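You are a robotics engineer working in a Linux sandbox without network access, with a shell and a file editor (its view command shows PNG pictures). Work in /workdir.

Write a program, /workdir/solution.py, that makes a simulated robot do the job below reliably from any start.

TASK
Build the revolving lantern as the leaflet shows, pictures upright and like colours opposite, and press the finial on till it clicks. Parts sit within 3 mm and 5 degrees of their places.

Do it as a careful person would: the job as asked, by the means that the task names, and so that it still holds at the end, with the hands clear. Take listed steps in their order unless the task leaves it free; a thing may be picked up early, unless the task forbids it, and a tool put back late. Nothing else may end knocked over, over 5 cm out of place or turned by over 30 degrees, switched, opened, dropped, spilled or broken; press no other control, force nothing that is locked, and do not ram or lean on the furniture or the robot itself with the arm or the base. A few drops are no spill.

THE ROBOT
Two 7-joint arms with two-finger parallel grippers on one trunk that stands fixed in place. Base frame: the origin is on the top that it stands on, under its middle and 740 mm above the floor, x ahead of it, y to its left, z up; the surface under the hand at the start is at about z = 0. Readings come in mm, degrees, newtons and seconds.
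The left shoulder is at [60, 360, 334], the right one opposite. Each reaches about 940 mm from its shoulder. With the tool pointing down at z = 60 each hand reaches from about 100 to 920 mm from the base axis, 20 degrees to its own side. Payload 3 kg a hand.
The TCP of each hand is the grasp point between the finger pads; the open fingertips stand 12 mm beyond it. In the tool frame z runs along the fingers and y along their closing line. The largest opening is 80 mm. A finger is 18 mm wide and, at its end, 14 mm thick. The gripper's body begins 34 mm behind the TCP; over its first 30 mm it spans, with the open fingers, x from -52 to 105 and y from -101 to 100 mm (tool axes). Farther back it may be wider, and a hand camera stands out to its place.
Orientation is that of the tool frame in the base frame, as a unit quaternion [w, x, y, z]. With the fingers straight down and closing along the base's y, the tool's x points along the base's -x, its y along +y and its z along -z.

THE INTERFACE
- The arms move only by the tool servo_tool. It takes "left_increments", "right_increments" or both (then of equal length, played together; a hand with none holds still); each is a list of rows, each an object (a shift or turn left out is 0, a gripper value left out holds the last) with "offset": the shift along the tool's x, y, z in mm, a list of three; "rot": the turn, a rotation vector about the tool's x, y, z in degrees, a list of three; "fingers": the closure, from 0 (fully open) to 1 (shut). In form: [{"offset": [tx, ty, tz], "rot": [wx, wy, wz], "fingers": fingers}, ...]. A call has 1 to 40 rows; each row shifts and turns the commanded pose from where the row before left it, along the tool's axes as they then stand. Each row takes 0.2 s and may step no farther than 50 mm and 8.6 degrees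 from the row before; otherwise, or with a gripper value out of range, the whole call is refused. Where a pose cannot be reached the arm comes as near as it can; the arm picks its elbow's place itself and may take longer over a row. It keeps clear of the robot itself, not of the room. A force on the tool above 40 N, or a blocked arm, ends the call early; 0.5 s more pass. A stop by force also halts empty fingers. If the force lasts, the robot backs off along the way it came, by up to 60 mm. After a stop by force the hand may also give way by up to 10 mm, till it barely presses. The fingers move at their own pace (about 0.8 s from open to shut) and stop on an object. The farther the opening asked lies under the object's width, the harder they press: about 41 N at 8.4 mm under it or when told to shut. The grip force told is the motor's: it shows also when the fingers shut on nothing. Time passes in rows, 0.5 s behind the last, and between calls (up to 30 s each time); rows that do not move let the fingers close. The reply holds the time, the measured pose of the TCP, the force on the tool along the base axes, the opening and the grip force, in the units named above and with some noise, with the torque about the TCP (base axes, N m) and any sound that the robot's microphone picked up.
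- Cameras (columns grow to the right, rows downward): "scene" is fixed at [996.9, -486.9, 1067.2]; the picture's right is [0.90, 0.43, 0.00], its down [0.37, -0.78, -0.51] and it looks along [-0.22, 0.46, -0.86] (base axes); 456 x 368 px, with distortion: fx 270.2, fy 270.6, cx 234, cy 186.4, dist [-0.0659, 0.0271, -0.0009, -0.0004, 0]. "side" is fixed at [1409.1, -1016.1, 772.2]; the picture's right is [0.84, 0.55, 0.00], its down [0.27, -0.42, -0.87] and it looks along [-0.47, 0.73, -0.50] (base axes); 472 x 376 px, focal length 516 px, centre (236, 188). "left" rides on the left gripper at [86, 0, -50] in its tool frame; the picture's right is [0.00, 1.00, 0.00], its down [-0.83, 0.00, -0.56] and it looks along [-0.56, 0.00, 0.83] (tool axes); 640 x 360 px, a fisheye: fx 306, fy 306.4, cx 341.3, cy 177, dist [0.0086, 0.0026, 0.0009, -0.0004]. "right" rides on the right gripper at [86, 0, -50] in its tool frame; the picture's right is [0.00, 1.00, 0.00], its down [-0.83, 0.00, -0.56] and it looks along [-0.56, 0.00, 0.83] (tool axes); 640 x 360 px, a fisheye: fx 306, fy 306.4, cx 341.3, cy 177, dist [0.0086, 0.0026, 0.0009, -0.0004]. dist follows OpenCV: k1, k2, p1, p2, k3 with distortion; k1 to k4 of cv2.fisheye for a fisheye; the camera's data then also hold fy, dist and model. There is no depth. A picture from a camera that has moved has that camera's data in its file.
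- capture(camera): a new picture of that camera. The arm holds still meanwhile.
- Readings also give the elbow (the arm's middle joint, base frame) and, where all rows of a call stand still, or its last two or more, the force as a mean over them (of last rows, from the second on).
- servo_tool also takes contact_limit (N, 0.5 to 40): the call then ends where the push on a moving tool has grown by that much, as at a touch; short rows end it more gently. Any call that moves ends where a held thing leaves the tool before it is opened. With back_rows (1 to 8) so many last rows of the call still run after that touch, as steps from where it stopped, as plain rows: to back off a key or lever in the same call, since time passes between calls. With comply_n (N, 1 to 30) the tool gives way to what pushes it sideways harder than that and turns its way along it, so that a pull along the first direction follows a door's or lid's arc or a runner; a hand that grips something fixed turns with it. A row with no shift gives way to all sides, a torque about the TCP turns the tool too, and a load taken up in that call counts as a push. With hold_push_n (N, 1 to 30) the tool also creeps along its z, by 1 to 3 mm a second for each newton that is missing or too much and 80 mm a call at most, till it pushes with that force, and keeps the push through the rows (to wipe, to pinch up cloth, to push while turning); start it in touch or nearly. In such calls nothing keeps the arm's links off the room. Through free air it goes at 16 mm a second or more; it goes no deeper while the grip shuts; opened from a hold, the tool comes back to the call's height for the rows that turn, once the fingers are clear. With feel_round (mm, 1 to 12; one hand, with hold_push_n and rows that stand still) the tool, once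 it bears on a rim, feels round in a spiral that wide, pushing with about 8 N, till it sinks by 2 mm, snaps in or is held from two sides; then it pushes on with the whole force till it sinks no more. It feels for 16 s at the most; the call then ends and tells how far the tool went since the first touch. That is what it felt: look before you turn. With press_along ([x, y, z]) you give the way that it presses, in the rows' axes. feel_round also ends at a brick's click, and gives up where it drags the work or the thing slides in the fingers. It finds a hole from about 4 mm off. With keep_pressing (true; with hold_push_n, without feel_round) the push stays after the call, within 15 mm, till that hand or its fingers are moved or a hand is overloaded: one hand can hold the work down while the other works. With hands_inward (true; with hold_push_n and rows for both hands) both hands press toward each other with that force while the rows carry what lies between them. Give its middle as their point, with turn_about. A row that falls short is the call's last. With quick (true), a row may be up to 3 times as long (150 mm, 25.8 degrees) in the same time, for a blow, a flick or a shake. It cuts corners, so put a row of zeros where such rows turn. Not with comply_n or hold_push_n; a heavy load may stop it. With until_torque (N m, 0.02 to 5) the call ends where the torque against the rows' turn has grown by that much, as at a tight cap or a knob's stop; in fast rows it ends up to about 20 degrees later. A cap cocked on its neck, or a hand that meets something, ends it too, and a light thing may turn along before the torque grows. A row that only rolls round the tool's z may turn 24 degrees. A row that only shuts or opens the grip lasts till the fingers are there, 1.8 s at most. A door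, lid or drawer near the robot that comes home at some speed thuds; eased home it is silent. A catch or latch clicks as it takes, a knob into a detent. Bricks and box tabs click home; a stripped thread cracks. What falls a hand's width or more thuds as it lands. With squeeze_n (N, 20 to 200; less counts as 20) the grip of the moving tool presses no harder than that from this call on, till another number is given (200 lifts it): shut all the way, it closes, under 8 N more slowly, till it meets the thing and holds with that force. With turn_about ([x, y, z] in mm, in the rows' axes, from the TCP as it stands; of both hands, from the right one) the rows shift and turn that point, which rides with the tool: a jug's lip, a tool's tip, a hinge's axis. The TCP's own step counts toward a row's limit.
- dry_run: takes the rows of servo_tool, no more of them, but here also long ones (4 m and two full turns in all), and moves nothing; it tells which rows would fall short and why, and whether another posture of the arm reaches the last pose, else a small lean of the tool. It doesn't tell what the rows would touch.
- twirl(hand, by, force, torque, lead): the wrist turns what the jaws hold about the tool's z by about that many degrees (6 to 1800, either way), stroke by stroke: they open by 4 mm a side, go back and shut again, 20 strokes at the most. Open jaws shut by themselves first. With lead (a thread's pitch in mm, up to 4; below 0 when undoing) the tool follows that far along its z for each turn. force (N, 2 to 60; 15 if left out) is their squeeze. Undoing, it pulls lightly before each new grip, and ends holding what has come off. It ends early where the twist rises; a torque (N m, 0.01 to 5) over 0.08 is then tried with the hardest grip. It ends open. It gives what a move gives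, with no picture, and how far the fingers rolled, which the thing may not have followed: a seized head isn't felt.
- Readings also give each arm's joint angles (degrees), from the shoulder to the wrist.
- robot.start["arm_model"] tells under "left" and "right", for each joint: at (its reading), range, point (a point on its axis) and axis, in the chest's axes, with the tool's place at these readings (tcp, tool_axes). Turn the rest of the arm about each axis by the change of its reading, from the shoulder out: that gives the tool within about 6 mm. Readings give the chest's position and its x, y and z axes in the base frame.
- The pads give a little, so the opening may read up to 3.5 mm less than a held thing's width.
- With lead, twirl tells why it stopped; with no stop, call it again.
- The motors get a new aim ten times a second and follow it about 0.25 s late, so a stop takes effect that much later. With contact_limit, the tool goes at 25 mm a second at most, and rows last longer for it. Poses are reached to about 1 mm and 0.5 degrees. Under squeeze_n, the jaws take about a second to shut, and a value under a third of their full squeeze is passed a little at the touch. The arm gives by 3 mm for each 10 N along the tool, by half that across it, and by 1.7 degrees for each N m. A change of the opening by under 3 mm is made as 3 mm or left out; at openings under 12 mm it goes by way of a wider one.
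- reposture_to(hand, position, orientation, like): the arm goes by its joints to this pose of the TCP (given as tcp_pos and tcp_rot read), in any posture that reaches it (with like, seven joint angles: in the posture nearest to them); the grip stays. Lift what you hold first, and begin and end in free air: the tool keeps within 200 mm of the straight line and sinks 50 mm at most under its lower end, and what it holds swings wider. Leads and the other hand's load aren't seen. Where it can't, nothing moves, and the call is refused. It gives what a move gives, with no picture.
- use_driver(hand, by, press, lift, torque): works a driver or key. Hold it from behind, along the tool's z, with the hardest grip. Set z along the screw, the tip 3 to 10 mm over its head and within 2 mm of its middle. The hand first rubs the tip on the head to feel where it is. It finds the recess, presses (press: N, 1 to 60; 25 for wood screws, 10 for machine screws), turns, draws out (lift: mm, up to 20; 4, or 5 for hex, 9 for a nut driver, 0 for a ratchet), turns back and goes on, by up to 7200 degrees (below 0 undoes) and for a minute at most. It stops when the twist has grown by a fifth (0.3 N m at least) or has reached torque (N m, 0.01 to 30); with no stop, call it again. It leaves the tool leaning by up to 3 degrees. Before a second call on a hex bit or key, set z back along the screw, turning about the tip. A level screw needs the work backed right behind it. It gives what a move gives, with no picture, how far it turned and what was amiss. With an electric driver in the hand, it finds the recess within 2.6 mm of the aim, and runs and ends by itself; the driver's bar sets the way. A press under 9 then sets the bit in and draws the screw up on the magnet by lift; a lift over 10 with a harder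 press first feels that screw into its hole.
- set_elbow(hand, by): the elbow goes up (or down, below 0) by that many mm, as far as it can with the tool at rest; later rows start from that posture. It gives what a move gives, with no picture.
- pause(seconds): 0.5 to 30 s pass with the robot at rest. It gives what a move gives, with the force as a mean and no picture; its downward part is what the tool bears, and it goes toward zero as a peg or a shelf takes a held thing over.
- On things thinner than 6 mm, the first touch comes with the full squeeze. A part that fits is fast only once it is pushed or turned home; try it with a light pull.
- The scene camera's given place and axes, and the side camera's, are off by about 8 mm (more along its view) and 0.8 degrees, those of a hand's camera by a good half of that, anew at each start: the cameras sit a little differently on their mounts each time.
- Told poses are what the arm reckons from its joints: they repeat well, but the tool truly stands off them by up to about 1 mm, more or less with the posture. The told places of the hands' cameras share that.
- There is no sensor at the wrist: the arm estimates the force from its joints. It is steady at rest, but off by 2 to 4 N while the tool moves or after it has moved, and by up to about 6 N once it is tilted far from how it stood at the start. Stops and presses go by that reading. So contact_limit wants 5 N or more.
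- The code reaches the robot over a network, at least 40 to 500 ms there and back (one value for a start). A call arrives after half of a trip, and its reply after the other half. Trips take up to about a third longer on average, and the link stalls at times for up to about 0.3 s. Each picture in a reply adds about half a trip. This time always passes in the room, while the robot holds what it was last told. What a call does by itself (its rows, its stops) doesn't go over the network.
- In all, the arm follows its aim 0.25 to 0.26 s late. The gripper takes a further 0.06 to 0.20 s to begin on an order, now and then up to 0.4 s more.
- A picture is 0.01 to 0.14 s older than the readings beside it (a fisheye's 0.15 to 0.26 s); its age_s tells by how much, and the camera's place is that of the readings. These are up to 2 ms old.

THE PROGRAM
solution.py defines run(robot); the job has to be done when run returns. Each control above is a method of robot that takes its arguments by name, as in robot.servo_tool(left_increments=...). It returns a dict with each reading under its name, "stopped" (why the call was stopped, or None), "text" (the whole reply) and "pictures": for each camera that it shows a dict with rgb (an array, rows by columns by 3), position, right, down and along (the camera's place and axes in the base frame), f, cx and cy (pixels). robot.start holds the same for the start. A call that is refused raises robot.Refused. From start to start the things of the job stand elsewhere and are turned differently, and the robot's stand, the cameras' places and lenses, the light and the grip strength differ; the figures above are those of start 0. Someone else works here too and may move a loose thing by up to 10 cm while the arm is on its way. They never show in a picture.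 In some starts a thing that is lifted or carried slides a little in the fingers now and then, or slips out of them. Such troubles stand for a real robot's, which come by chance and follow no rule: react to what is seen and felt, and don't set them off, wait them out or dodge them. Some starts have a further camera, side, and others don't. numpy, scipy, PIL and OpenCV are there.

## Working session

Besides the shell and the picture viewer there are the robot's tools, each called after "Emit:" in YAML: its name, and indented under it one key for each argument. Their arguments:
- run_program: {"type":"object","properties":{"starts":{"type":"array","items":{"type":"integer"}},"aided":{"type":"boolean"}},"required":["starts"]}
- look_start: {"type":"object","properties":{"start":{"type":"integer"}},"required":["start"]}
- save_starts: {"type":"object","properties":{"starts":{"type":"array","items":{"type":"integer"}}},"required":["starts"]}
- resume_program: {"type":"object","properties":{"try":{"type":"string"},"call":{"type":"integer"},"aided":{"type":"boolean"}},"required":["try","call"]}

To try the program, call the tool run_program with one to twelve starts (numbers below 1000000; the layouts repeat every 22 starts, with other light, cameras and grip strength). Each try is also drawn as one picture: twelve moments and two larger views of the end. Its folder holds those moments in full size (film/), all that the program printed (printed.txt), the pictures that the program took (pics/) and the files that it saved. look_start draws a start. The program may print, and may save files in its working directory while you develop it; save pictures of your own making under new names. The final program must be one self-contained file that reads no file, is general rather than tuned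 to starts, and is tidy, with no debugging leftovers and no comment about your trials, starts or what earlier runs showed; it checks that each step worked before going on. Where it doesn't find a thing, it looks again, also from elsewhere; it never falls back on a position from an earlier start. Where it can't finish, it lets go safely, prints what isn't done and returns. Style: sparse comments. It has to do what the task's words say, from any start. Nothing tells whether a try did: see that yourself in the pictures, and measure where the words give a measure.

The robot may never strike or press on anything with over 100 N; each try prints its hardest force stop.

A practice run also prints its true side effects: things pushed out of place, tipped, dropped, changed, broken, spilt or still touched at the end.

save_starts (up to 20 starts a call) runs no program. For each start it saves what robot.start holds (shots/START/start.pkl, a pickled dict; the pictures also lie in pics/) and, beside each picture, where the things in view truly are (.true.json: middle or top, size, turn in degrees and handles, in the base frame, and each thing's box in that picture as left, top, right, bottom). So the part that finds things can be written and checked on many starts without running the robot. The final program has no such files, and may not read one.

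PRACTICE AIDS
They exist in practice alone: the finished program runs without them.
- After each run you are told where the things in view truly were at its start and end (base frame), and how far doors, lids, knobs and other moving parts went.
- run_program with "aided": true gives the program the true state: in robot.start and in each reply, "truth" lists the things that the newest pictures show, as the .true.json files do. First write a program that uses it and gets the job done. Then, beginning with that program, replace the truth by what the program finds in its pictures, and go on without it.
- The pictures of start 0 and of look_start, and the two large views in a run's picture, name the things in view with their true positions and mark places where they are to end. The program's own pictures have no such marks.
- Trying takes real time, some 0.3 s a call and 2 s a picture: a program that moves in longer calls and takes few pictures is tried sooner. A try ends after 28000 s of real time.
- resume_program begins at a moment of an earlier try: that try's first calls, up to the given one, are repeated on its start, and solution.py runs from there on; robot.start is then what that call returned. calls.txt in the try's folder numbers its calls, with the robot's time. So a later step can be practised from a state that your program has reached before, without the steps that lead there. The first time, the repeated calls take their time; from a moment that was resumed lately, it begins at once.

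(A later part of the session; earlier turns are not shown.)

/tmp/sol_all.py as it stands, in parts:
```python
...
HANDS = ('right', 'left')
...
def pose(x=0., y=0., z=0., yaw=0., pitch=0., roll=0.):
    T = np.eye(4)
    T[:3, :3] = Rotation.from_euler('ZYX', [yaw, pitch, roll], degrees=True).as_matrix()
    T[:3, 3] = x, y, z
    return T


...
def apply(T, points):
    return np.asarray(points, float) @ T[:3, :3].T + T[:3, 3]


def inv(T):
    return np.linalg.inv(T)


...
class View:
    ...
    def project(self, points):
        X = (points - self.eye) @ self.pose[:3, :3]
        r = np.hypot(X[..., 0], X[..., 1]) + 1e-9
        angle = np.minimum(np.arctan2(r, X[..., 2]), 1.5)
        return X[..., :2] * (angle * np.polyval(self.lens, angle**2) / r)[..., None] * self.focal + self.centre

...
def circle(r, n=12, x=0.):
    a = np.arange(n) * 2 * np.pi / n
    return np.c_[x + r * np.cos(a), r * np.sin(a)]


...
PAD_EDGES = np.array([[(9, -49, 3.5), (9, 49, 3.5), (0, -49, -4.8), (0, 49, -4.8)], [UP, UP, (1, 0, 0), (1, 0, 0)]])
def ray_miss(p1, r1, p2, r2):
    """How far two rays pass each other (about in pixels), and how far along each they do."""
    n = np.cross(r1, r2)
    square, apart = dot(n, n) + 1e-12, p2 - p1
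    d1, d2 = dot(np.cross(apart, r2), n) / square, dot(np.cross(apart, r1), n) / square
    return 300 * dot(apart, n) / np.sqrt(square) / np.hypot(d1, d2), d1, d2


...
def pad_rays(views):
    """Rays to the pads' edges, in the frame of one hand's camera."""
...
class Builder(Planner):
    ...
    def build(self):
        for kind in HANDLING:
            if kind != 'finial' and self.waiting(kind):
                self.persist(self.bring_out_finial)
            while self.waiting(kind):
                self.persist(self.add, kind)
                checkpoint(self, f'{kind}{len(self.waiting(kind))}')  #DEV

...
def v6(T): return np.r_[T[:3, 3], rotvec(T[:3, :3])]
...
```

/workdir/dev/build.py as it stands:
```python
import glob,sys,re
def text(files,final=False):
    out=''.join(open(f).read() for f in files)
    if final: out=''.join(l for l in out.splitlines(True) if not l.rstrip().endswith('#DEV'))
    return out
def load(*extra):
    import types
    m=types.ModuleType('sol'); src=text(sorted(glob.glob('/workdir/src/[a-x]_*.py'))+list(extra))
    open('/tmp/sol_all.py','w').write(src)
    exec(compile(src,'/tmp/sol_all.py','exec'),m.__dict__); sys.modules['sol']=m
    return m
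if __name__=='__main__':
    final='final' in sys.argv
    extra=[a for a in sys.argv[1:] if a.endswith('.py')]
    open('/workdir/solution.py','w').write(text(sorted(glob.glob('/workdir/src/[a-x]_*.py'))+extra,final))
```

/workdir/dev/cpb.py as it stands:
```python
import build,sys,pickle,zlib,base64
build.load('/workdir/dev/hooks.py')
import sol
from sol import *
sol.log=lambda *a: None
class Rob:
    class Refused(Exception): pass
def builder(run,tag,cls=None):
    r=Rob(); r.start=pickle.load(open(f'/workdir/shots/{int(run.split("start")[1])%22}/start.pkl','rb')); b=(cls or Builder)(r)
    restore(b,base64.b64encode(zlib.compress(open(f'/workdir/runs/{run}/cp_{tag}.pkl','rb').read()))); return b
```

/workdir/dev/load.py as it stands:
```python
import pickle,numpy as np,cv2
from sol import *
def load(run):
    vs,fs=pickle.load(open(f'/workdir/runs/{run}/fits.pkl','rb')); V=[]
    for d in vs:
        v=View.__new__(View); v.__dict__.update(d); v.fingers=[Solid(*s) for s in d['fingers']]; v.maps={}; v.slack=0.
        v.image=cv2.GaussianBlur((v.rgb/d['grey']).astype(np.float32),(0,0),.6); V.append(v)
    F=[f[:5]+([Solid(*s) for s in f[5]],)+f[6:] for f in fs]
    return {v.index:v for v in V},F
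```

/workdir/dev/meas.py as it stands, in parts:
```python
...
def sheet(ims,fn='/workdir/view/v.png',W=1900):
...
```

```bash
cd /workdir/dev; cat sub.py fv.py t18.py lg.sh; sed -n 701,800p ../runs/059_start90/log.txt | cut -c1-210
```

```text
def sub(p,*pairs):
    p='/workdir/'+p; s=open(p).read()
    for a,b in zip(pairs[::2],pairs[1::2]):
        assert s.count(a)==1,(p,a,s.count(a)); s=s.replace(a,b)
    open(p,'w').write(s)
import build,sys
build.load()
from load import *
from meas import sheet
def draw(v,kind,T,others,scale=3,pad=30,reach=3,full=False,raw=False):
    im=cv2.resize(v.rgb[:,:,::-1],None,fx=scale,fy=scale,interpolation=cv2.INTER_CUBIC)
    P,px,n,pa=visible_outline(v,placed(T,LOOKS[kind] if isinstance(kind,str) else [Solid(*s) for s in kind]),others)
    if len(P) and not raw:
        off,sure=trace(v,px,n,pa,reach)
        for p,o,s in zip(px,off,sure):
            c=(0,255,0) if s>.4 and abs(o)<1 else (0,255,255) if s>.4 else (255,0,255)
            cv2.circle(im,tuple(np.rint(((p+.5)*scale-.5)*4).astype(int)),4,c,-1,cv2.LINE_AA,2)
    if not full:
        if not len(P): px=v.project(T[:3,3])[None]
        a=np.maximum(px.min(0)-pad,0)*scale; b=(px.max(0)+pad)*scale
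        im=im[int(a[1]):int(b[1]),int(a[0]):int(b[0])]
    return np.ascontiguousarray(im[::-1,::-1])
if __name__=='__main__':
    V,F=load(sys.argv[1]); ims=[]; scale=3
    for a in sys.argv[2:]:
        if a[0]=='x': scale=float(a[1:]); continue
        if a[0]=='v': im=np.ascontiguousarray(cv2.resize(V[int(a[1:])].rgb[::-1,::-1,::-1],None,fx=scale,fy=scale,interpolation=cv2.INTER_CUBIC))
        else:
            f=F[int(a.rstrip('ro'))]; im=draw(V[f[0][0 if 'o' in a else -1]],f[1] if f[1] in SHAPES else f[8],f[3],f[5],scale,raw=a[-1]=='r')
        cv2.putText(im,a,(3,14),0,.5,(255,0,0),2); ims.append(im)
    sheet(ims,W=1600)
import build,sys
build.load()
from load import *
from meas import sheet
V,F=load(sys.argv[1]); c=np.array(eval(sys.argv[2]),float); ims=[]
for a in sys.argv[3:]:
    v=V[int(a)]; p=v.project(c); r=int(62*306/np.linalg.norm(c-v.eye))
    im=cv2.getRectSubPix(v.rgb,(2*r,2*r),tuple(map(float,p)))[::-1,::-1,::-1]
    im=np.ascontiguousarray(cv2.resize(im,(500,500),interpolation=cv2.INTER_CUBIC)); cv2.putText(im,a,(3,14),0,.5,(255,0,0),2); ims.append(im)
sheet(ims,W=1520)
#!/bin/bash
# short log: no pauses/repos/plain servos
sed -n "${2:-1,\$}p" /workdir/runs/$1/log.txt | grep -v -E "\] (pause|repos)|^  view|servo .  p" | sed -e 's/the force on the tool changed.*//' -e "s/'contact_limit'/cl/" | cut -c1-190
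JOB post#0 right 3 0.56 tilt 40
  [300 475.8] servo r  p[ 748.9 -349.9  205.9] F[-0.5 -0.4 -0.7] M[0.03 0.03 0.07] g30.0  
ROUTE left 25 1
  [301 478.5] repos l  p[693.8 203.3 349.7] F[-0.7  1.2  1.3] M[-0.16 -0.24  0.  ] g30.0  
  [302 480.5] repos l  p[519.6 469.6 439.9] F[-1.7  1.3  1.3] M[-0.05 -0.13 -0.12] g30.0  
ROUTE right 25 1
  [303 482.7] repos r  p[758.4  92.5 180.3] F[ 1.2 -0.9 -0.3] M[0.14 0.11 0.01] g30.0  
  [304 484.0] pause r  p[758.6  92.1 180.5] F[ 1.1 -1.1 -0.3] M[0.11 0.17 0.01] g30.0  
  view 64 right
  fit 312 post stand v[64] share 0.93 d[ 3.18 -3.23  0.   -0.   -0.   -0.04] at [756.39 135.2    0.  ] yaw 97.4 lean 0.0
  fit 313 post stand v[64] share 0.93 d[ 3.59 -2.87  0.   -0.   -0.    5.93] at [756.37 135.29   0.  ] yaw 97.4 lean 0.0
  fit 314 post stand v[64] share 0.93 d[ 2.78 -3.52  0.   -0.   -0.   -6.07] at [756.38 135.16   0.  ] yaw 97.4 lean 0.0
  fit 315 post stand v[64] share 0.93 d[ 3.2   0.76  0.   -0.   -0.   -0.05] at [756.4  135.23   0.  ] yaw 97.4 lean 0.0
  fit 316 post stand v[64] share 0.93 d[ 3.35 -7.22  0.   -0.   -0.   -0.07] at [756.36 135.37   0.  ] yaw 97.4 lean 0.0
  fit 317 post v[64] share 0.49 d[-0.04  0.05 -0.   -0.55 -0.76 -0.25] at [761.47  95.66   7.  ] yaw 97.2 lean 0.9
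  [306 485.9] servo r  p[760.9  94.4 148.6] F[ 2.6  0.6 -0.6] M[-0.11  0.21  0.23] g30.0  
  [307 487.9] servo r {'contact_limit': 8} p[760.5  93.9 118.5] F[ 1.4 -0.6  1.8] M[-0.06  0.14  0.13] g30.0  
  [308 489.1] servo r  p[760.4  94.  118.8] F[1.3 0.5 1.3] M[-0.12  0.12  0.11] g16.0  
  [309 490.9] servo r  p[760.   93.3 143.9] F[-0.3 -0.3 -0.9] M[ 0.05 -0.06 -0.07] g16.0  
  [310 492.3] servo r  p[760.3  93.2 178.1] F[ 1.2  0.2 -0.5] M[-0.07  0.27 -0.04] g16.0  
ROUTE right 25 2
  [311 493.8] repos r  p[772.4 102.  229.6] F[ 2.5 -0.8  0.2] M[0.   0.18 0.16] g16.0  
  [312 496.0] repos r  p[ 746.3 -125.1  162.8] F[ 0.   0.3 -0.2] M[-0.02  0.12 -0.03] g16.0  
NOTE witness 0.42 [-146.25  146.25  173.55]
ROUTE left 25 2
  [313 501.3] repos l  p[624.6 -71.1 257.9] F[-0.9 -0.7 -0.2] M[ 0.15 -0.18  0.01] g30.0  
  [314 502.4] repos l  p[625.5 -71.9 230.7] F[-0.7 -0.3  1.5] M[ 0.1  -0.14  0.26] g30.0  
  [315 503.6] pause l  p[625.5 -71.6 230.9] F[-0.7 -0.3  1.5] M[ 0.11 -0.14  0.26] g30.0  
  view 65 right
  view 66 left
  fit 318 lantern v[65, 66] share 0.69 d[ 1.24  1.24  0.3  -0.01 -0.08 -0.5 ] at [688.86 -76.28   0.3 ] yaw 5.6 lean 0.1
  fit 319 lantern v[65, 66] share 0.70 d[ 1.25  1.23  0.3   0.   -0.08 -0.5 ] at [688.88 -76.28   0.3 ] yaw 5.6 lean 0.1
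  fit 320 lantern v[66] share 0.72 d[-1.99 -1.38 -0.76 -0.02  0.01  0.05] at [687.03 -77.85  -0.46] yaw 5.6 lean 0.1
  fit 321 post v[65, 66] share 0.45 d[-0.34 -1.65 -1.11  0.17  0.7  -0.17] at [ 748.66 -125.37   51.86] yaw 96.5 lean 0.7
  fit 322 post v[65, 66] share 0.38 d[-0.89 -1.8  -0.36  0.23  2.13 -0.23] at [ 749.42 -128.09   27.7 ] yaw 96.5 lean 1.8
  fit 323 post v[65, 66] share 0.35 d[-0.93 -1.8  -0.47  0.22  2.12 -0.23] at [ 749.36 -127.96   31.81] yaw 96.5 lean 1.8
  fit 324 post v[65, 66] share 0.32 d[-0.77 -1.7  -0.19  0.21  2.1  -0.22] at [ 749.19 -127.73   35.49] yaw 96.5 lean 1.7
  fit 325 post v[65, 66] share 0.32 d[-0.45 -1.75  0.1   0.21  2.15 -0.21] at [ 749.19 -127.75   39.06] yaw 96.5 lean 1.8
  fit 326 post v[65, 66] share 0.33 d[-0.23 -1.73  0.38  0.19  2.19 -0.2 ] at [ 749.12 -127.7    42.7 ] yaw 96.5 lean 1.8
  fit 327 post v[65, 66] share 0.71 d[-3.38 -2.04 -3.87  0.12  2.18 -0.15] at [ 749.23 -127.82   51.98] yaw 96.6 lean 1.8
  fit 328 post v[65, 66] share 0.75 d[-1.82 -2.05 -1.89  0.12  2.3  -0.15] at [ 749.22 -127.84   53.46] yaw 96.6 lean 1.9
  fit 329 post v[65, 66] share 0.75 d[ 0.51 -2.05  1.04  0.12  2.64 -0.15] at [ 749.26 -128.2    53.74] yaw 96.6 lean 2.2
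  fit 330 post v[65, 66] share 0.60 d[ 0.58 -2.01  0.61  0.13  2.27 -0.16] at [ 749.17 -127.69   58.  ] yaw 96.6 lean 1.9
  fit 331 post v[65, 66] share 0.57 d[ 2.87 -2.    3.25  0.12  2.32 -0.15] at [ 749.14 -127.65   58.5 ] yaw 96.6 lean 1.9
NOTE slid [ 2.9 -4.4  3. ]
  [318 508.3] servo r  p[ 745.7 -124.3  136.6] F[1.9 0.2 0.9] M[-0.06  0.05  0.04] g16.0  
  [319 509.5] pause r  p[ 745.6 -124.3  136.8] F[1.8 0.3 0.9] M[-0.06  0.05  0.04] g16.0  
  view 67 right
  view 68 left
  fit 332 lantern v[67, 68] share 0.62 d[-0.04 -0.02  0.02 -0.   -0.02 -0.15] at [688.84 -76.31   0.32] yaw 5.4 lean 0.0
  fit 333 lantern v[67, 68] share 0.69 d[ 0.35 -0.29  0.26 -0.02 -0.07  0.03] at [689.25 -76.53   0.56] yaw 5.6 lean 0.1
  fit 334 lantern v[68] share 0.70 d[-1.95 -1.34 -0.67 -0.01  0.02  0.04] at [687.03 -77.83  -0.35] yaw 5.5 lean 0.0
  fit 335 post v[67, 68] share 0.78 d[-0.03 -0.55 -0.32 -0.04  0.17  0.02] at [ 747.44 -124.54   28.11] yaw 95.3 lean 0.3
  fit 336 post v[67, 68] share 0.54 d[ 0.09 -0.63 -0.63 -0.    0.49 -0.01] at [ 747.72 -125.64    4.27] yaw 95.3 lean 0.6
  fit 337 post v[67, 68] share 0.53 d[-0.1  -0.63 -0.48 -0.    0.71 -0.01] at [ 747.74 -125.86    8.29] yaw 95.3 lean 0.9
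  fit 338 post v[67, 68] share 0.52 d[ 0.1  -0.62 -0.24 -0.    0.65 -0.01] at [ 747.71 -125.67   11.97] yaw 95.3 lean 0.8
  fit 339 post v[67, 68] share 0.59 d[-3.37 -0.65 -4.57 -0.02  0.33  0.01] at [ 747.7  -125.29   21.5 ] yaw 95.3 lean 0.5
  fit 340 post v[67, 68] share 0.63 d[-1.31 -0.67 -1.98 -0.03  0.58  0.01] at [ 747.7  -125.56   22.2 ] yaw 95.3 lean 0.7
  fit 341 post v[67, 68] share 0.76 d[-2.12 -0.58 -3.56 -0.05 -0.3   0.03] at [ 747.46 -124.26   27.91] yaw 95.3 lean 0.2
  fit 342 post v[67, 68] share 0.76 d[-0.23 -0.6  -0.68 -0.04  0.44  0.02] at [ 747.55 -125.14   28.51] yaw 95.3 lean 0.6
  fit 343 post v[67, 68] share 0.76 d[ 1.81 -0.65  2.07 -0.03  1.15  0.02] at [ 747.67 -126.08   29.12] yaw 95.3 lean 1.3
  fit 344 post v[67, 68] share 0.61 d[ 1.6  -0.71  1.35 -0.02  0.69 -0.  ] at [ 747.74 -125.5    33.79] yaw 95.3 lean 0.8
  fit 345 post v[67, 68] share 0.60 d[-0.06 -0.73 -0.95 -0.    0.29 -0.02] at [ 747.78 -125.08   40.59] yaw 95.3 lean 0.4
  [322 513.3] servo r  p[ 744.  -124.2  129.8] F[ 2.  -0.9  0.2] M[0.01 0.18 0.12] g16.0  
  [323 514.7] servo r {'contact_limit': 7} p[ 744.4 -123.7  129.6] F[ 0.1 -1.   1.1] M[-0.13  0.14 -0.01] g16.0 stopped in row 3 (right hand): the force on the tool changed by as much as  
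  [324 515.7] servo r  p[ 744.3 -123.9  129.6] F[ 0.3 -0.3  2.8] M[-0.17  0.24  0.05] g16.0  
  [325 517.1] pause r  p[ 744.3 -123.9  129.6] F[ 0.5 -0.3  2.7] M[-0.15  0.23  0.06] g16.0  
  view 69 right
  view 70 left
  fit 346 lantern v[69, 70] share 0.59 d[-0.06  0.11  0.09 -0.01 -0.03 -0.12] at [688.77 -76.2    0.41] yaw 5.3 lean 0.0
  fit 347 lantern v[69, 70] share 0.70 d[ 0.32  0.    0.49 -0.01 -0.14  0.22] at [689.16 -76.28   0.81] yaw 5.6 lean 0.1
  fit 348 lantern v[70] share 0.71 d[-1.84 -1.42 -0.56 -0.02  0.01  0.04] at [687.08 -77.79  -0.15] yaw 5.3 lean 0.0
  fit 349 post v[69, 70] share 0.79 d[-0.11  0.13 -0.57 -0.09  0.04  0.08] at [ 746.   -124.06   21.4 ] yaw 95.3 lean 0.2
  fit 350 post v[69, 70] share 0.53 d[ 0.32  0.11 -0.51 -0.06  0.49  0.06] at [ 746.17 -125.37   -2.92] yaw 95.3 lean 0.6
  fit 351 post v[69, 70] share 0.53 d[ 0.37  0.14 -0.3  -0.06  0.55  0.06] at [ 746.15 -125.38    0.89] yaw 95.3 lean 0.6
  fit 352 post v[69, 70] share 0.56 d[ 0.27  0.11 -0.14 -0.06  0.76  0.06] at [ 746.2  -125.62    4.85] yaw 95.3 lean 0.8
  fit 353 post v[69, 70] share 0.52 d[-1.56  0.07 -2.85 -0.08  0.28  0.08] at [ 746.16 -125.03   12.07] yaw 95.3 lean 0.4
  fit 354 post v[69, 70] share 0.56 d[-0.74  0.07 -1.46 -0.08  0.66  0.07] at [ 746.21 -125.45   14.49] yaw 95.3 lean 0.7
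  fit 355 post v[69, 70] share 0.71 d[-0.51  0.07 -2.17 -0.1  -0.31  0.09] at [ 746.04 -124.15   18.85] yaw 95.3 lean 0.3
  fit 356 post v[69, 70] share 0.76 d[-0.12  0.06 -1.33 -0.1   0.12  0.09] at [ 746.1  -124.71   21.97] yaw 95.3 lean 0.2
  fit 357 post v[69, 70] share 0.73 d[ 2.38  0.06  1.48 -0.09  0.35  0.08] at [ 746.15 -125.06   22.22] yaw 95.3 lean 0.4
  fit 358 post v[69, 70] share 0.63 d[ 1.82  0.06  1.58 -0.07  1.03  0.07] at [ 746.26 -125.74   26.53] yaw 95.3 lean 1.1
  fit 359 post v[69, 70] share 0.58 d[-0.57  0.04 -1.51 -0.08  0.49  0.08] at [ 746.23 -125.09   34.41] yaw 95.3 lean 0.6
   SHORT post#0 13.994284470257952 [-0.24  0.23]
  [328 520.4] servo r  p[ 744.4 -123.9  129.6] F[ 0.4 -0.4  2.7] M[-0.16  0.25  0.05] g16.0  
  [329 521.7] servo r {'contact_limit': 7} p[ 745.  -124.4  129.5] F[ 1.4 -0.7 -0.1] M[-0.01  0.13  0.05] g16.0 stopped in row 3 (right hand): the force on the tool changed by as much as  
  [330 522.8] servo r  p[ 744.7 -124.6  129.5] F[0.5 0.1 3.7] M[ 0.04  0.08 -0.09] g16.0  
  [331 524.1] pause r  p[ 744.7 -124.6  129.5] F[ 0.1 -0.2  4.1] M[ 0.02  0.09 -0.1 ] g16.0  
  view 71 right
  view 72 left
  fit 360 lantern v[71, 72] share 0.55 d[-0.02  0.08 -0.   -0.01 -0.03 -0.11] at [688.75 -76.13   0.41] yaw 5.2 lean 0.0
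  fit 361 lantern v[71, 72] share 0.66 d[ 0.36 -0.06  0.37 -0.01 -0.11  0.28] at [689.14 -76.23   0.78] yaw 5.6 lean 0.1
  fit 362 lantern v[72] share 0.67 d[-1.76 -1.44 -0.67 -0.01  0.    0.03] at [687.12 -77.72  -0.26] yaw 5.2 lean 0.0
  fit 363 post v[71, 72] share 0.80 d[-0.1  -0.12 -0.33 -0.08 -0.1   0.07] at [ 746.58 -124.44   21.62] yaw 95.3 lean 0.2
  fit 364 post v[71, 72] share 0.53 d[-0.02 -0.09 -0.36 -0.04  0.39  0.04] at [ 746.73 -125.6    -2.41] yaw 95.3 lean 0.4
  fit 365 post v[71, 72] share 0.53 d[-0.11 -0.1  -0.02 -0.05  0.85  0.04] at [ 746.78 -126.28    1.41] yaw 95.3 lean 0.8
  fit 366 post v[71, 72] share 0.57 d[-0.12 -0.15 -0.01 -0.06  0.85  0.06] at [ 746.79 -126.21    5.41] yaw 95.3 lean 0.8
  fit 367 post v[71, 72] share 0.54 d[-2.22 -0.14 -2.82 -0.07  0.48  0.06] at [ 746.75 -125.74   12.89] yaw 95.3 lean 0.4
  fit 368 post v[71, 72] share 0.57 d[-0.65 -0.13 -0.75 -0.06  0.73  0.05] at [ 746.78 -125.98   14.31] yaw 95.3 lean 0.7
  fit 369 post v[71, 72] share 0.80 d[-2.12 -0.13 -3.56 -0.09 -0.76  0.08] at [ 746.52 -123.84   21.37] yaw 95.3 lean 0.8
```

```bash
cd /workdir/dev; python fv.py 059_start90 x2.4 v69 v70 349o 349 346o 346; grep -n -E "SHORT post#0|PUSHED post#0|contact_limit': 7" ../runs/059_start90/log.txt | sed -n 8,40p | cut -c1-150
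```

```text
784:   SHORT post#0 13.994284470257952 [-0.24  0.23]
786:  [329 521.7] servo r {'contact_limit': 7} p[ 745.  -124.4  129.5] F[ 1.4 -0.7 -0.1] M[-0.01  0.13  0.05] g16.0 stopped in row 3 (right hand): the
805:   SHORT post#0 14.210681438499762 [ 0.42 -0.58]
807:  [335 529.0] servo r {'contact_limit': 7} p[ 745.9 -124.6  129.3] F[ 1.3 -0.2  1.2] M[-0.05  0.13  0.03] g16.0 stopped in row 3 (right hand): the
826:   SHORT post#0 13.68920417413564 [ 0.43 -0.63]
828:  [341 535.9] servo r {'contact_limit': 7} p[ 744.  -123.6  129.4] F[ 1.1 -0.3  0.2] M[0.03 0.19 0.01] g16.0 stopped in row 3 (right hand): the fo
847:   SHORT post#0 13.93810661793087 [-0.87  0.39]
849:  [347 542.9] servo r {'contact_limit': 7} p[ 744.8 -123.4  129.4] F[1.4 0.2 1.8] M[-0.2   0.05 -0.11] g16.0 stopped in row 3 (right hand): the fo
868:   SHORT post#0 13.846919901549882 [-0.05  0.82]
870:  [353 551.1] servo r {'contact_limit': 7} p[ 744.4 -123.8  129.4] F[ 1.7 -1.9  1.3] M[ 0.04  0.12 -0.02] g16.0 stopped in row 3 (right hand): the
889:   SHORT post#0 13.826188796501384 [ 0.4  -0.74]
891:  [359 558.2] servo r {'contact_limit': 7} p[ 746.  -122.5  129.2] F[ 0.7 -0.6  0.1] M[ 0.05  0.03 -0.04] g16.0 stopped in row 3 (right hand): the
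910:   SHORT post#0 13.829337404392078 [1.24 1.51]
912:  [365 565.0] servo r {'contact_limit': 7} p[ 743.1 -124.6  129.3] F[ 1.6 -0.6  1.5] M[-0.04  0.22  0.06] g16.0 stopped in row 3 (right hand): the
931:   SHORT post#0 13.675874199412434 [-0.79 -1.42]
933:  [371 572.6] servo r {'contact_limit': 7} p[ 742.6 -122.6  129.3] F[ 2.1 -2.2  0.2] M[0.08 0.2  0.14] g16.0 stopped in row 3 (right hand): the fo
952:   SHORT post#0 13.835016154063197 [-1.39  2.08]
954:  [377 580.0] servo r {'contact_limit': 7} p[ 744.8 -125.8  128.8] F[ 0.   0.3 -1.1] M[-0.08  0.08 -0.01] g16.0 stopped in row 3 (right hand): the
973:   SHORT post#0 12.218160163394359 [ 1.38 -2.06]
975:  [383 587.1] servo r {'contact_limit': 7} p[ 746.1 -124.   128.6] F[ 0.   0.  -0.3] M[-0.13  0.07  0.03] g16.0 stopped in row 3 (right hand): the
994:   SHORT post#0 13.725462072408462 [ 3.02 -0.74]
996:  [389 595.1] servo r {'contact_limit': 7} p[ 741.6 -123.   118.1] F[1.1 0.1 0.7] M[-0.12  0.15  0.05] g16.0 stopped in row 5 (right hand): the fo
1015:   SHORT post#0 2.3897596371469376 [ 1.11 -1.84]
1034:   PUSHED post#0 2.53555214109997 [ 1.53 -1.5 ]
1036:  [399 608.0] servo r {'contact_limit': 7} p[ 740.4 -121.6  118.3] F[ 1.1  1.  -1.2] M[-0.04  0.17 -0.02] g16.0 stopped in row 3 (right hand): th
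1055:   SHORT post#0 2.0411842743292965 [ 0.81 -1.19]
1074:   PUSHED post#0 1.8758099863011921 [ 0.85 -1.1 ]
1161:  [443 679.0] servo l {'contact_limit': 7} p[624.5 -26.4 119.6] F[-4.2  0.2  7.2] M[ 0.17 -0.22  0.13] g16.0  
1282:  [483 756.8] servo l {'contact_limit': 7} p[734.9 -67.8 124.1] F[-1.7 -1.8  2.3] M[ 0.21 -0.17  0.37] g3.9  
1283:  [484 769.6] servo l {'contact_limit': 7} p[736.1 -66.6 120.1] F[-1.5  0.3  4.8] M[-0.06 -0.15  0.4 ] g3.9  
1399:  [520 893.6] servo l {'contact_limit': 7} p[ 688.2 -123.5  129.3] F[-1.7 -0.6  1.5] M[ 0.15 -0.19  0.31] g3.9  
1400:  [521 895.0] servo l {'contact_limit': 7} p[ 687.8 -124.1  122.7] F[-3.3  1.1  7.5] M[0.14 0.19 0.29] g3.9  
1534:  [560 997.5] servo l {'contact_limit': 7} p[630.9 -76.7 122.4] F[-2.6  0.3 -0.2] M[ 0.11 -0.45  0.25] g3.9  
```

View /workdir/view/v.png

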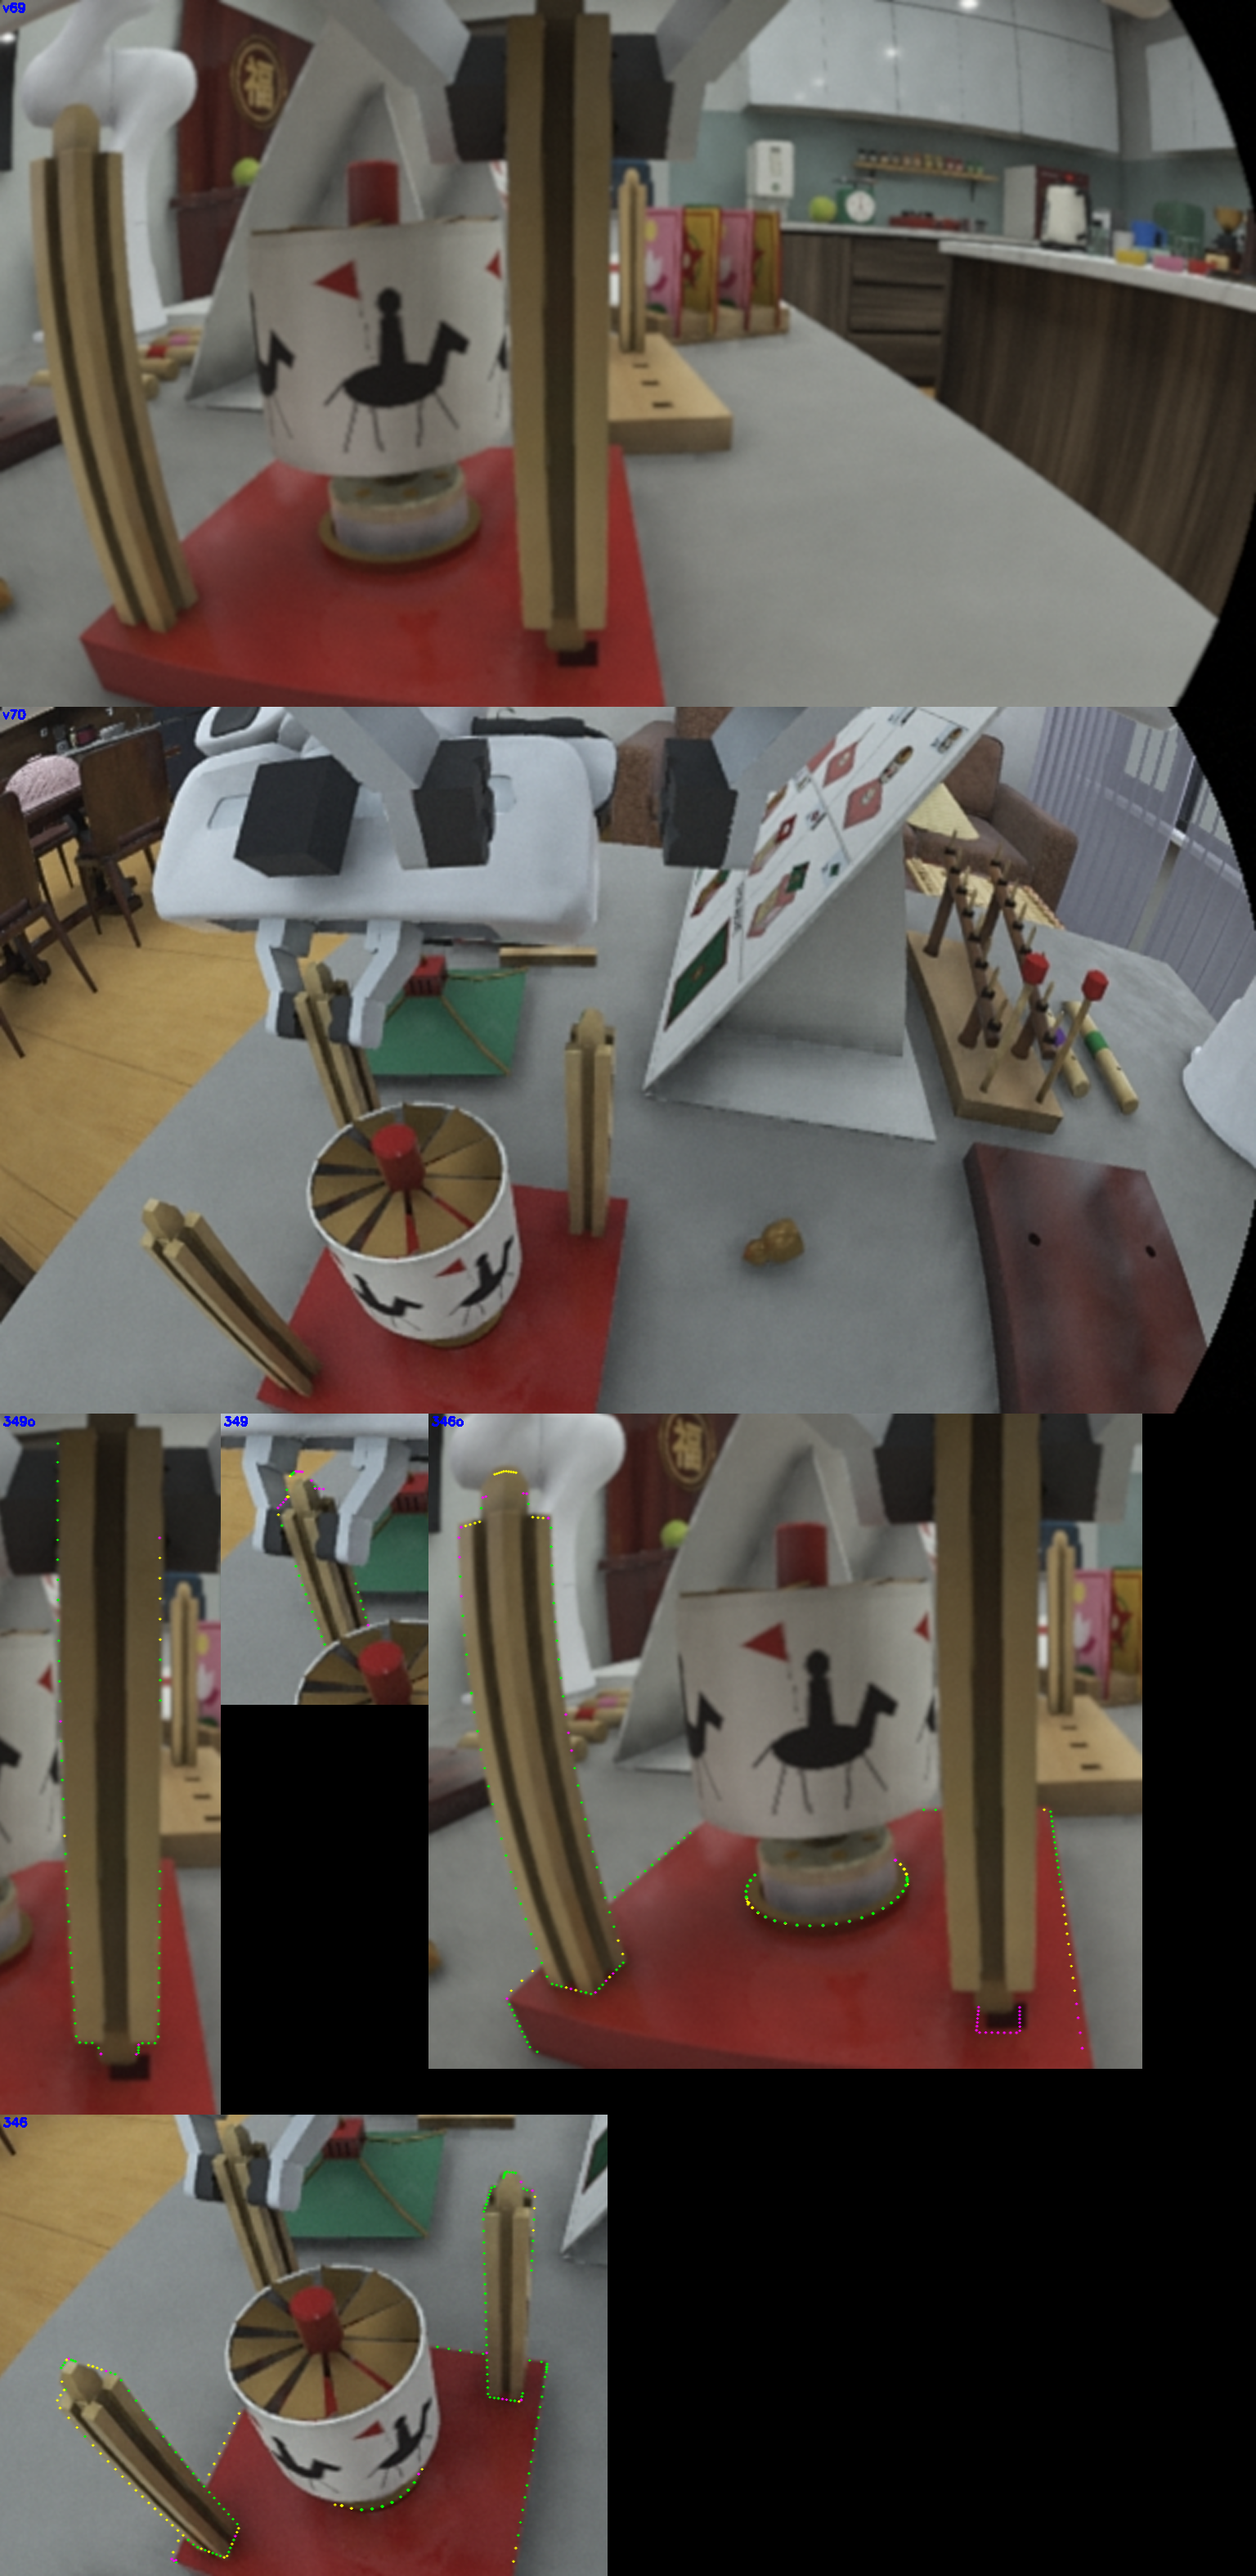

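```bash
cd /workdir/dev; python - <<'E'
from cpb import *
import glob
for r in ['059_start90','059_start89','059_start75','059_start86','059_start91','059_start92']:
    b=builder(r,'survey'); print(r,[v6(b.mounts[h]) for h in HANDS])
E
grep -E "^JOB|lantern v\[[0-9]+\] |  fit .* base v\[[0-9]+\] " ../runs/059_start90/log.txt | cut -c1-100 | awk '/^JOB/{print; n=0; next} n++<1' ; grep -A22 -E "^JOB (light|frame|roof)" ../runs/059_start90/log.txt | grep -E "fit" | cut -c1-140 | head; grep -E "fit .* (light|frame|roof|spindle|finial) v\[[0-9]+, [0-9]+\]" ../runs/059_start90/log.txt | awk '{k=$3 $4 $5} !(k in s){s[k]=1; print}' | cut -c1-150
```

```text
059_start90 [array([-6.18, -1.93, -2.58, -0.04,  0.49, -0.04]), array([-1.61, -1.8 , -0.48,  0.25, -0.11, -0.3 ])]
059_start89 [array([ 0.73,  2.42, -7.5 , -0.54,  0.15, -0.31]), array([ -3.15,   0.92, -10.72,  -0.32,   0.13,  -0.32])]
059_start75 [array([ 0.33,  2.55,  1.54, -0.54,  0.57, -0.02]), array([ 5.13,  4.48, -1.25, -0.22,  0.1 , -0.22])]
059_start86 [array([-0.23,  0.81, -3.23, -0.18,  0.2 , -0.53]), array([-1.32,  2.57,  8.47,  0.09,  0.05,  0.37])]
059_start91 [array([-1.11, -0.08, -3.81, -0.05, -0.12, -0.1 ]), array([ 2.98,  4.49, -3.88, -0.82,  0.27, -0.03])]
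059_start92 [array([ 4.6 ,  1.5 , -6.33, -0.13, -0.13, -0.35]), array([ 1.48, -3.02,  2.28, -0.13, -0.07,  0.32])]
JOB light right 0 0.54 tilt -30
  fit 6 lantern v[16] share 0.93 d[-0.32  0.44 -0.33 -0.    0.   -0.01] at [688.13 -78.76  -0.78] ya
JOB spindle right 0 0.75 tilt 30
  fit 73 lantern v[26] share 0.72 d[-1.47 -1.2   0.73  0.04 -0.02 -0.  ] at [688.16 -77.7    1.29] y
JOB drum left 0 0.51 tilt 40
  fit 125 lantern v[35] share 0.86 d[ 1.3   1.88  1.16  0.   -0.04  0.06] at [689.08 -76.09   0.42] 
JOB post#3 left 0 0.78 tilt 0
  fit 208 lantern v[48] share 0.84 d[ 2.2   0.49 -0.28 -0.03  0.02 -0.01] at [689.5  -77.55   0.24] 
JOB post#1 left 2 0.87 tilt 5
  fit 264 lantern v[57] share 0.72 d[ 1.85  0.41 -0.73 -0.01  0.    0.02] at [689.03 -77.5    0.83] 
JOB post#0 right 3 0.56 tilt 40
  fit 320 lantern v[66] share 0.72 d[-1.99 -1.38 -0.76 -0.02  0.01  0.05] at [687.03 -77.85  -0.46] 
JOB post#2 left 1 0.75 tilt -15
  fit 572 lantern v[103] share 0.69 d[ 1.61  0.08  0.85 -0.02  0.02  0.  ] at [683.25 -73.37   0.29]
JOB panel#0 left 3 0.79 tilt 15
  fit 642 lantern v[112] share 0.72 d[ 1.51  0.94 -0.38 -0.02  0.    0.03] at [683.64 -72.1    1.45]
JOB panel#1 left 2 0.87 tilt 15
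  fit 712 lantern v[121] share 0.73 d[ 1.23  1.57  2.02 -0.02 -0.   -0.01] at [684.59 -70.26   1.69]
JOB panel#2 left 1 0.87 tilt 0
  fit 796 lantern v[132] share 0.61 d[ 1.9   0.37  1.56 -0.01  0.02 -0.01] at [685.9  -70.5    2.09]
JOB panel#3 left 0 0.89 tilt -5
  fit 866 lantern v[141] share 0.65 d[ 1.83  1.22  0.49 -0.02  0.02  0.03] at [686.92 -69.66   0.32]
JOB frame right 0 0.94 tilt 0
  fit 917 lantern v[150] share 0.65 d[ 0.17 -2.5   0.11  0.03 -0.01  0.  ] at [685.73 -71.02   0.94]
JOB roof right 0 0.98 tilt 0
  fit 968 lantern v[159] share 0.61 d[ 0.31 -1.74  0.52  0.01  0.02 -0.01] at [685.86 -70.45   0.73]
JOB finial right 0 0.77 tilt 65
  fit 1023 lantern v[170] share 0.56 d[-0.57 -0.15 -0.03  0.   -0.01 -0.  ] at [688.41 -71.58 132.57
  fit 3 light v[14] share 0.99 d[-0.11  1.07  0.    0.   -0.    0.  ] at [846.96 -44.85   0.  ] yaw 0.0 lean 0.0
  fit 914 frame v[148] share 0.94 d[ 1.46 -0.15  0.34 -0.29 -0.19 -0.07] at [ 816.76 -460.13    8.05] yaw 1.8 lean 6.6
  fit 965 roof v[157] share 0.73 d[-0.56  0.16 -0.   -0.   -0.    0.01] at [ 793.53 -276.28    0.  ] yaw 14.6 lean 0.0
  fit 7 light v[15, 16] share 0.77 d[-2.06 -0.62 -1.19  0.01  0.16  0.  ] at [689.59 -79.35  51.  ] yaw 141.1 lean 0.9
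  fit 21 light v[17, 18] share 0.87 d[-0.17 -0.22  0.11  0.    0.21  0.  ] at [688.78 -79.15  30.82] yaw 141.0 lean 0.3
  fit 35 light v[19, 20] share 0.82 d[-0.09  0.29  0.03  0.    0.17 -0.  ] at [689.21 -78.24  17.78] yaw 140.9 lean 0.2
  fit 49 light v[21, 22] share 0.89 d[ 0.1  -0.51  0.16  0.08 -0.07  0.  ] at [688.91 -78.21  17.73] yaw 140.9 lean 0.1
  fit 74 spindle v[25, 26] share 0.61 d[ 0.73 -2.11  0.26  0.13  0.39 -0.  ] at [691.4  -79.01  65.07] yaw -69.0 lean 0.5
  fit 85 light v[25, 26] share 0.73 d[-0.06 -0.64  0.07  0.    0.   -0.  ] at [689.95 -75.89  18.64] yaw 140.9 lean 0.0
  fit 89 spindle v[27, 28] share 0.70 d[ 0.12 -0.24 -0.23  0.01 -0.   -0.  ] at [689.84 -75.68  46.32] yaw -69.1 lean 0.3
  fit 103 spindle v[29, 30] share 0.73 d[-0.19 -0.15  0.12  0.   -0.08 -0.  ] at [690.73 -76.04  24.73] yaw -69.1 lean 0.3
  fit 117 spindle v[31, 32] share 0.76 d[ 0.42  0.45  0.19  0.    0.22 -0.  ] at [690.38 -76.16  24.81] yaw -69.1 lean 0.2
  fit 137 light v[34, 35] share 0.82 d[-0.11  0.14 -0.04 -0.   -0.   -0.  ] at [688.42 -77.81  17.3 ] yaw 140.4 lean 0.0
  fit 918 frame v[149, 150] share 0.64 d[ 0.65 -1.32 -0.41  0.19 -0.22 -0.12] at [686.41 -69.53 169.01] yaw 94.9 lean 0.5
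  fit 932 frame v[151, 152] share 0.75 d[ 0.67 -0.09  0.1   0.03  0.13  0.01] at [686.17 -68.18 149.04] yaw 95.4 lean 0.2
  fit 946 frame v[153, 154] share 0.67 d[ 0.06 -0.03  0.22  0.02 -0.07 -0.04] at [685.03 -68.76 128.44] yaw 95.7 lean 0.2
  fit 960 frame v[155, 156] share 0.75 d[ 0.56  0.03 -0.78  0.1   0.11 -0.08] at [685.39 -68.54 128.58] yaw 95.5 lean 0.1
  fit 969 roof v[158, 159] share 0.40 d[-0.33 -0.86  0.01  0.06  0.06 -0.03] at [684.58 -68.07 171.09] yaw 5.8 lean 0.2
  fit 980 frame v[158, 159] share 0.73 d[-0.03 -0.16 -0.13  0.   -0.   -0.01] at [685.55 -68.76 128.08] yaw 95.5 lean 0.0
  fit 984 roof v[160, 161] share 0.51 d[ 0.14 -0.23 -0.    0.08 -0.06 -0.02] at [685.03 -68.37 148.81] yaw 5.2 lean 0.5
  fit 998 roof v[162, 163] share 0.53 d[ 0.1  -0.03 -0.37  0.06 -0.09 -0.04] at [686.26 -68.47 132.37] yaw 5.3 lean 0.1
  fit 1012 roof v[164, 165] share 0.61 d[ 0.26 -0.03  0.26  0.59  0.05 -0.14] at [686.13 -68.42 132.44] yaw 5.4 lean 0.6
  fit 1024 finial v[169, 170] share 0.54 d[-0.33 -1.74 -0.64  0.04 -0.08 -0.01] at [687.15 -66.97 224.56] yaw 95.4 lean 0.5
  fit 1038 finial v[171, 172] share 0.73 d[ 0.43 -0.65 -0.37  0.02  0.1  -0.01] at [690.1  -72.15 202.18] yaw 95.4 lean 0.1
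  fit 1052 finial v[173, 174] share 0.70 d[ 0.8   0.18  0.27 -0.    0.18 -0.  ] at [689.27 -71.32 187.23] yaw 95.5 lean 0.5
  fit 1066 finial v[175, 176] share 0.47 d[ 0.09  0.01  0.08  0.04 -0.01  0.  ] at [689.28 -71.81 185.63] yaw 95.4 lean 0.0
```

```bash
cd /workdir/dev; cat > t52.py <<'E'
import build,sys
build.load()
from load import *
from meas import sheet
ims=[]
for run in sys.argv[1:]:
    V,F=load(run); V=[V[i] for i in range(12)]
    for h in HANDS:
        vs=[v for v in V if v.hand==h]; v=vs[0]; cal=v.pose
        for u in vs: u.pose=u.told
        r=pad_rays(vs); px=v.project(v.eye+100*r@v.pose[:3,:3].T)
        med=np.median([u.rgb for u in vs],0).astype(np.uint8)
        v.pose=cal
        C=inv(v.tool)@cal
        print(run,h,'miss',ray_miss(C[:3,3],r@C[:3,:3].T,*PAD_EDGES)[0].round(2), 'cam',C[:3,3].round(1))
        im=cv2.resize(med[:,:,::-1],None,fx=3,fy=3,interpolation=cv2.INTER_CUBIC)
        for p in px: cv2.circle(im,tuple(np.rint((p+.5)*3-.5).astype(int)),2,(0,0,255),-1)
        P=(PAD_EDGES[0][:,None]+np.linspace(-8,8,9)[:,None]*PAD_EDGES[1][:,None]).reshape(-1,3)
        for p in v.project(apply(v.tool,P)): cv2.circle(im,tuple(np.rint((p+.5)*3-.5).astype(int)),1,(0,255,0),-1)
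        a=np.maximum(px.min(0)-45,0)*3; b=(px.max(0)+45)*3
        ims.append(np.ascontiguousarray(im[int(a[1]):int(b[1]),int(a[0]):int(b[0])]))
sheet(ims,W=1500)
E
python t52.py 059_start90 059_start91
```

```text
059_start90 right miss [ 0.01  0.02 -0.11 -0.09] cam [ 89.6  -4.9 -51.2]
059_start90 left miss [ 0.02  0.02 -0.   -0.01] cam [ 87.9  -1.9 -49.8]
059_start91 right miss [-0.03 -0.    0.03  0.03] cam [ 87.7  -1.6 -53.5]
059_start91 left miss [ 0.01 -0.   -0.02 -0.01] cam [ 84.7   3.3 -56.2]
```

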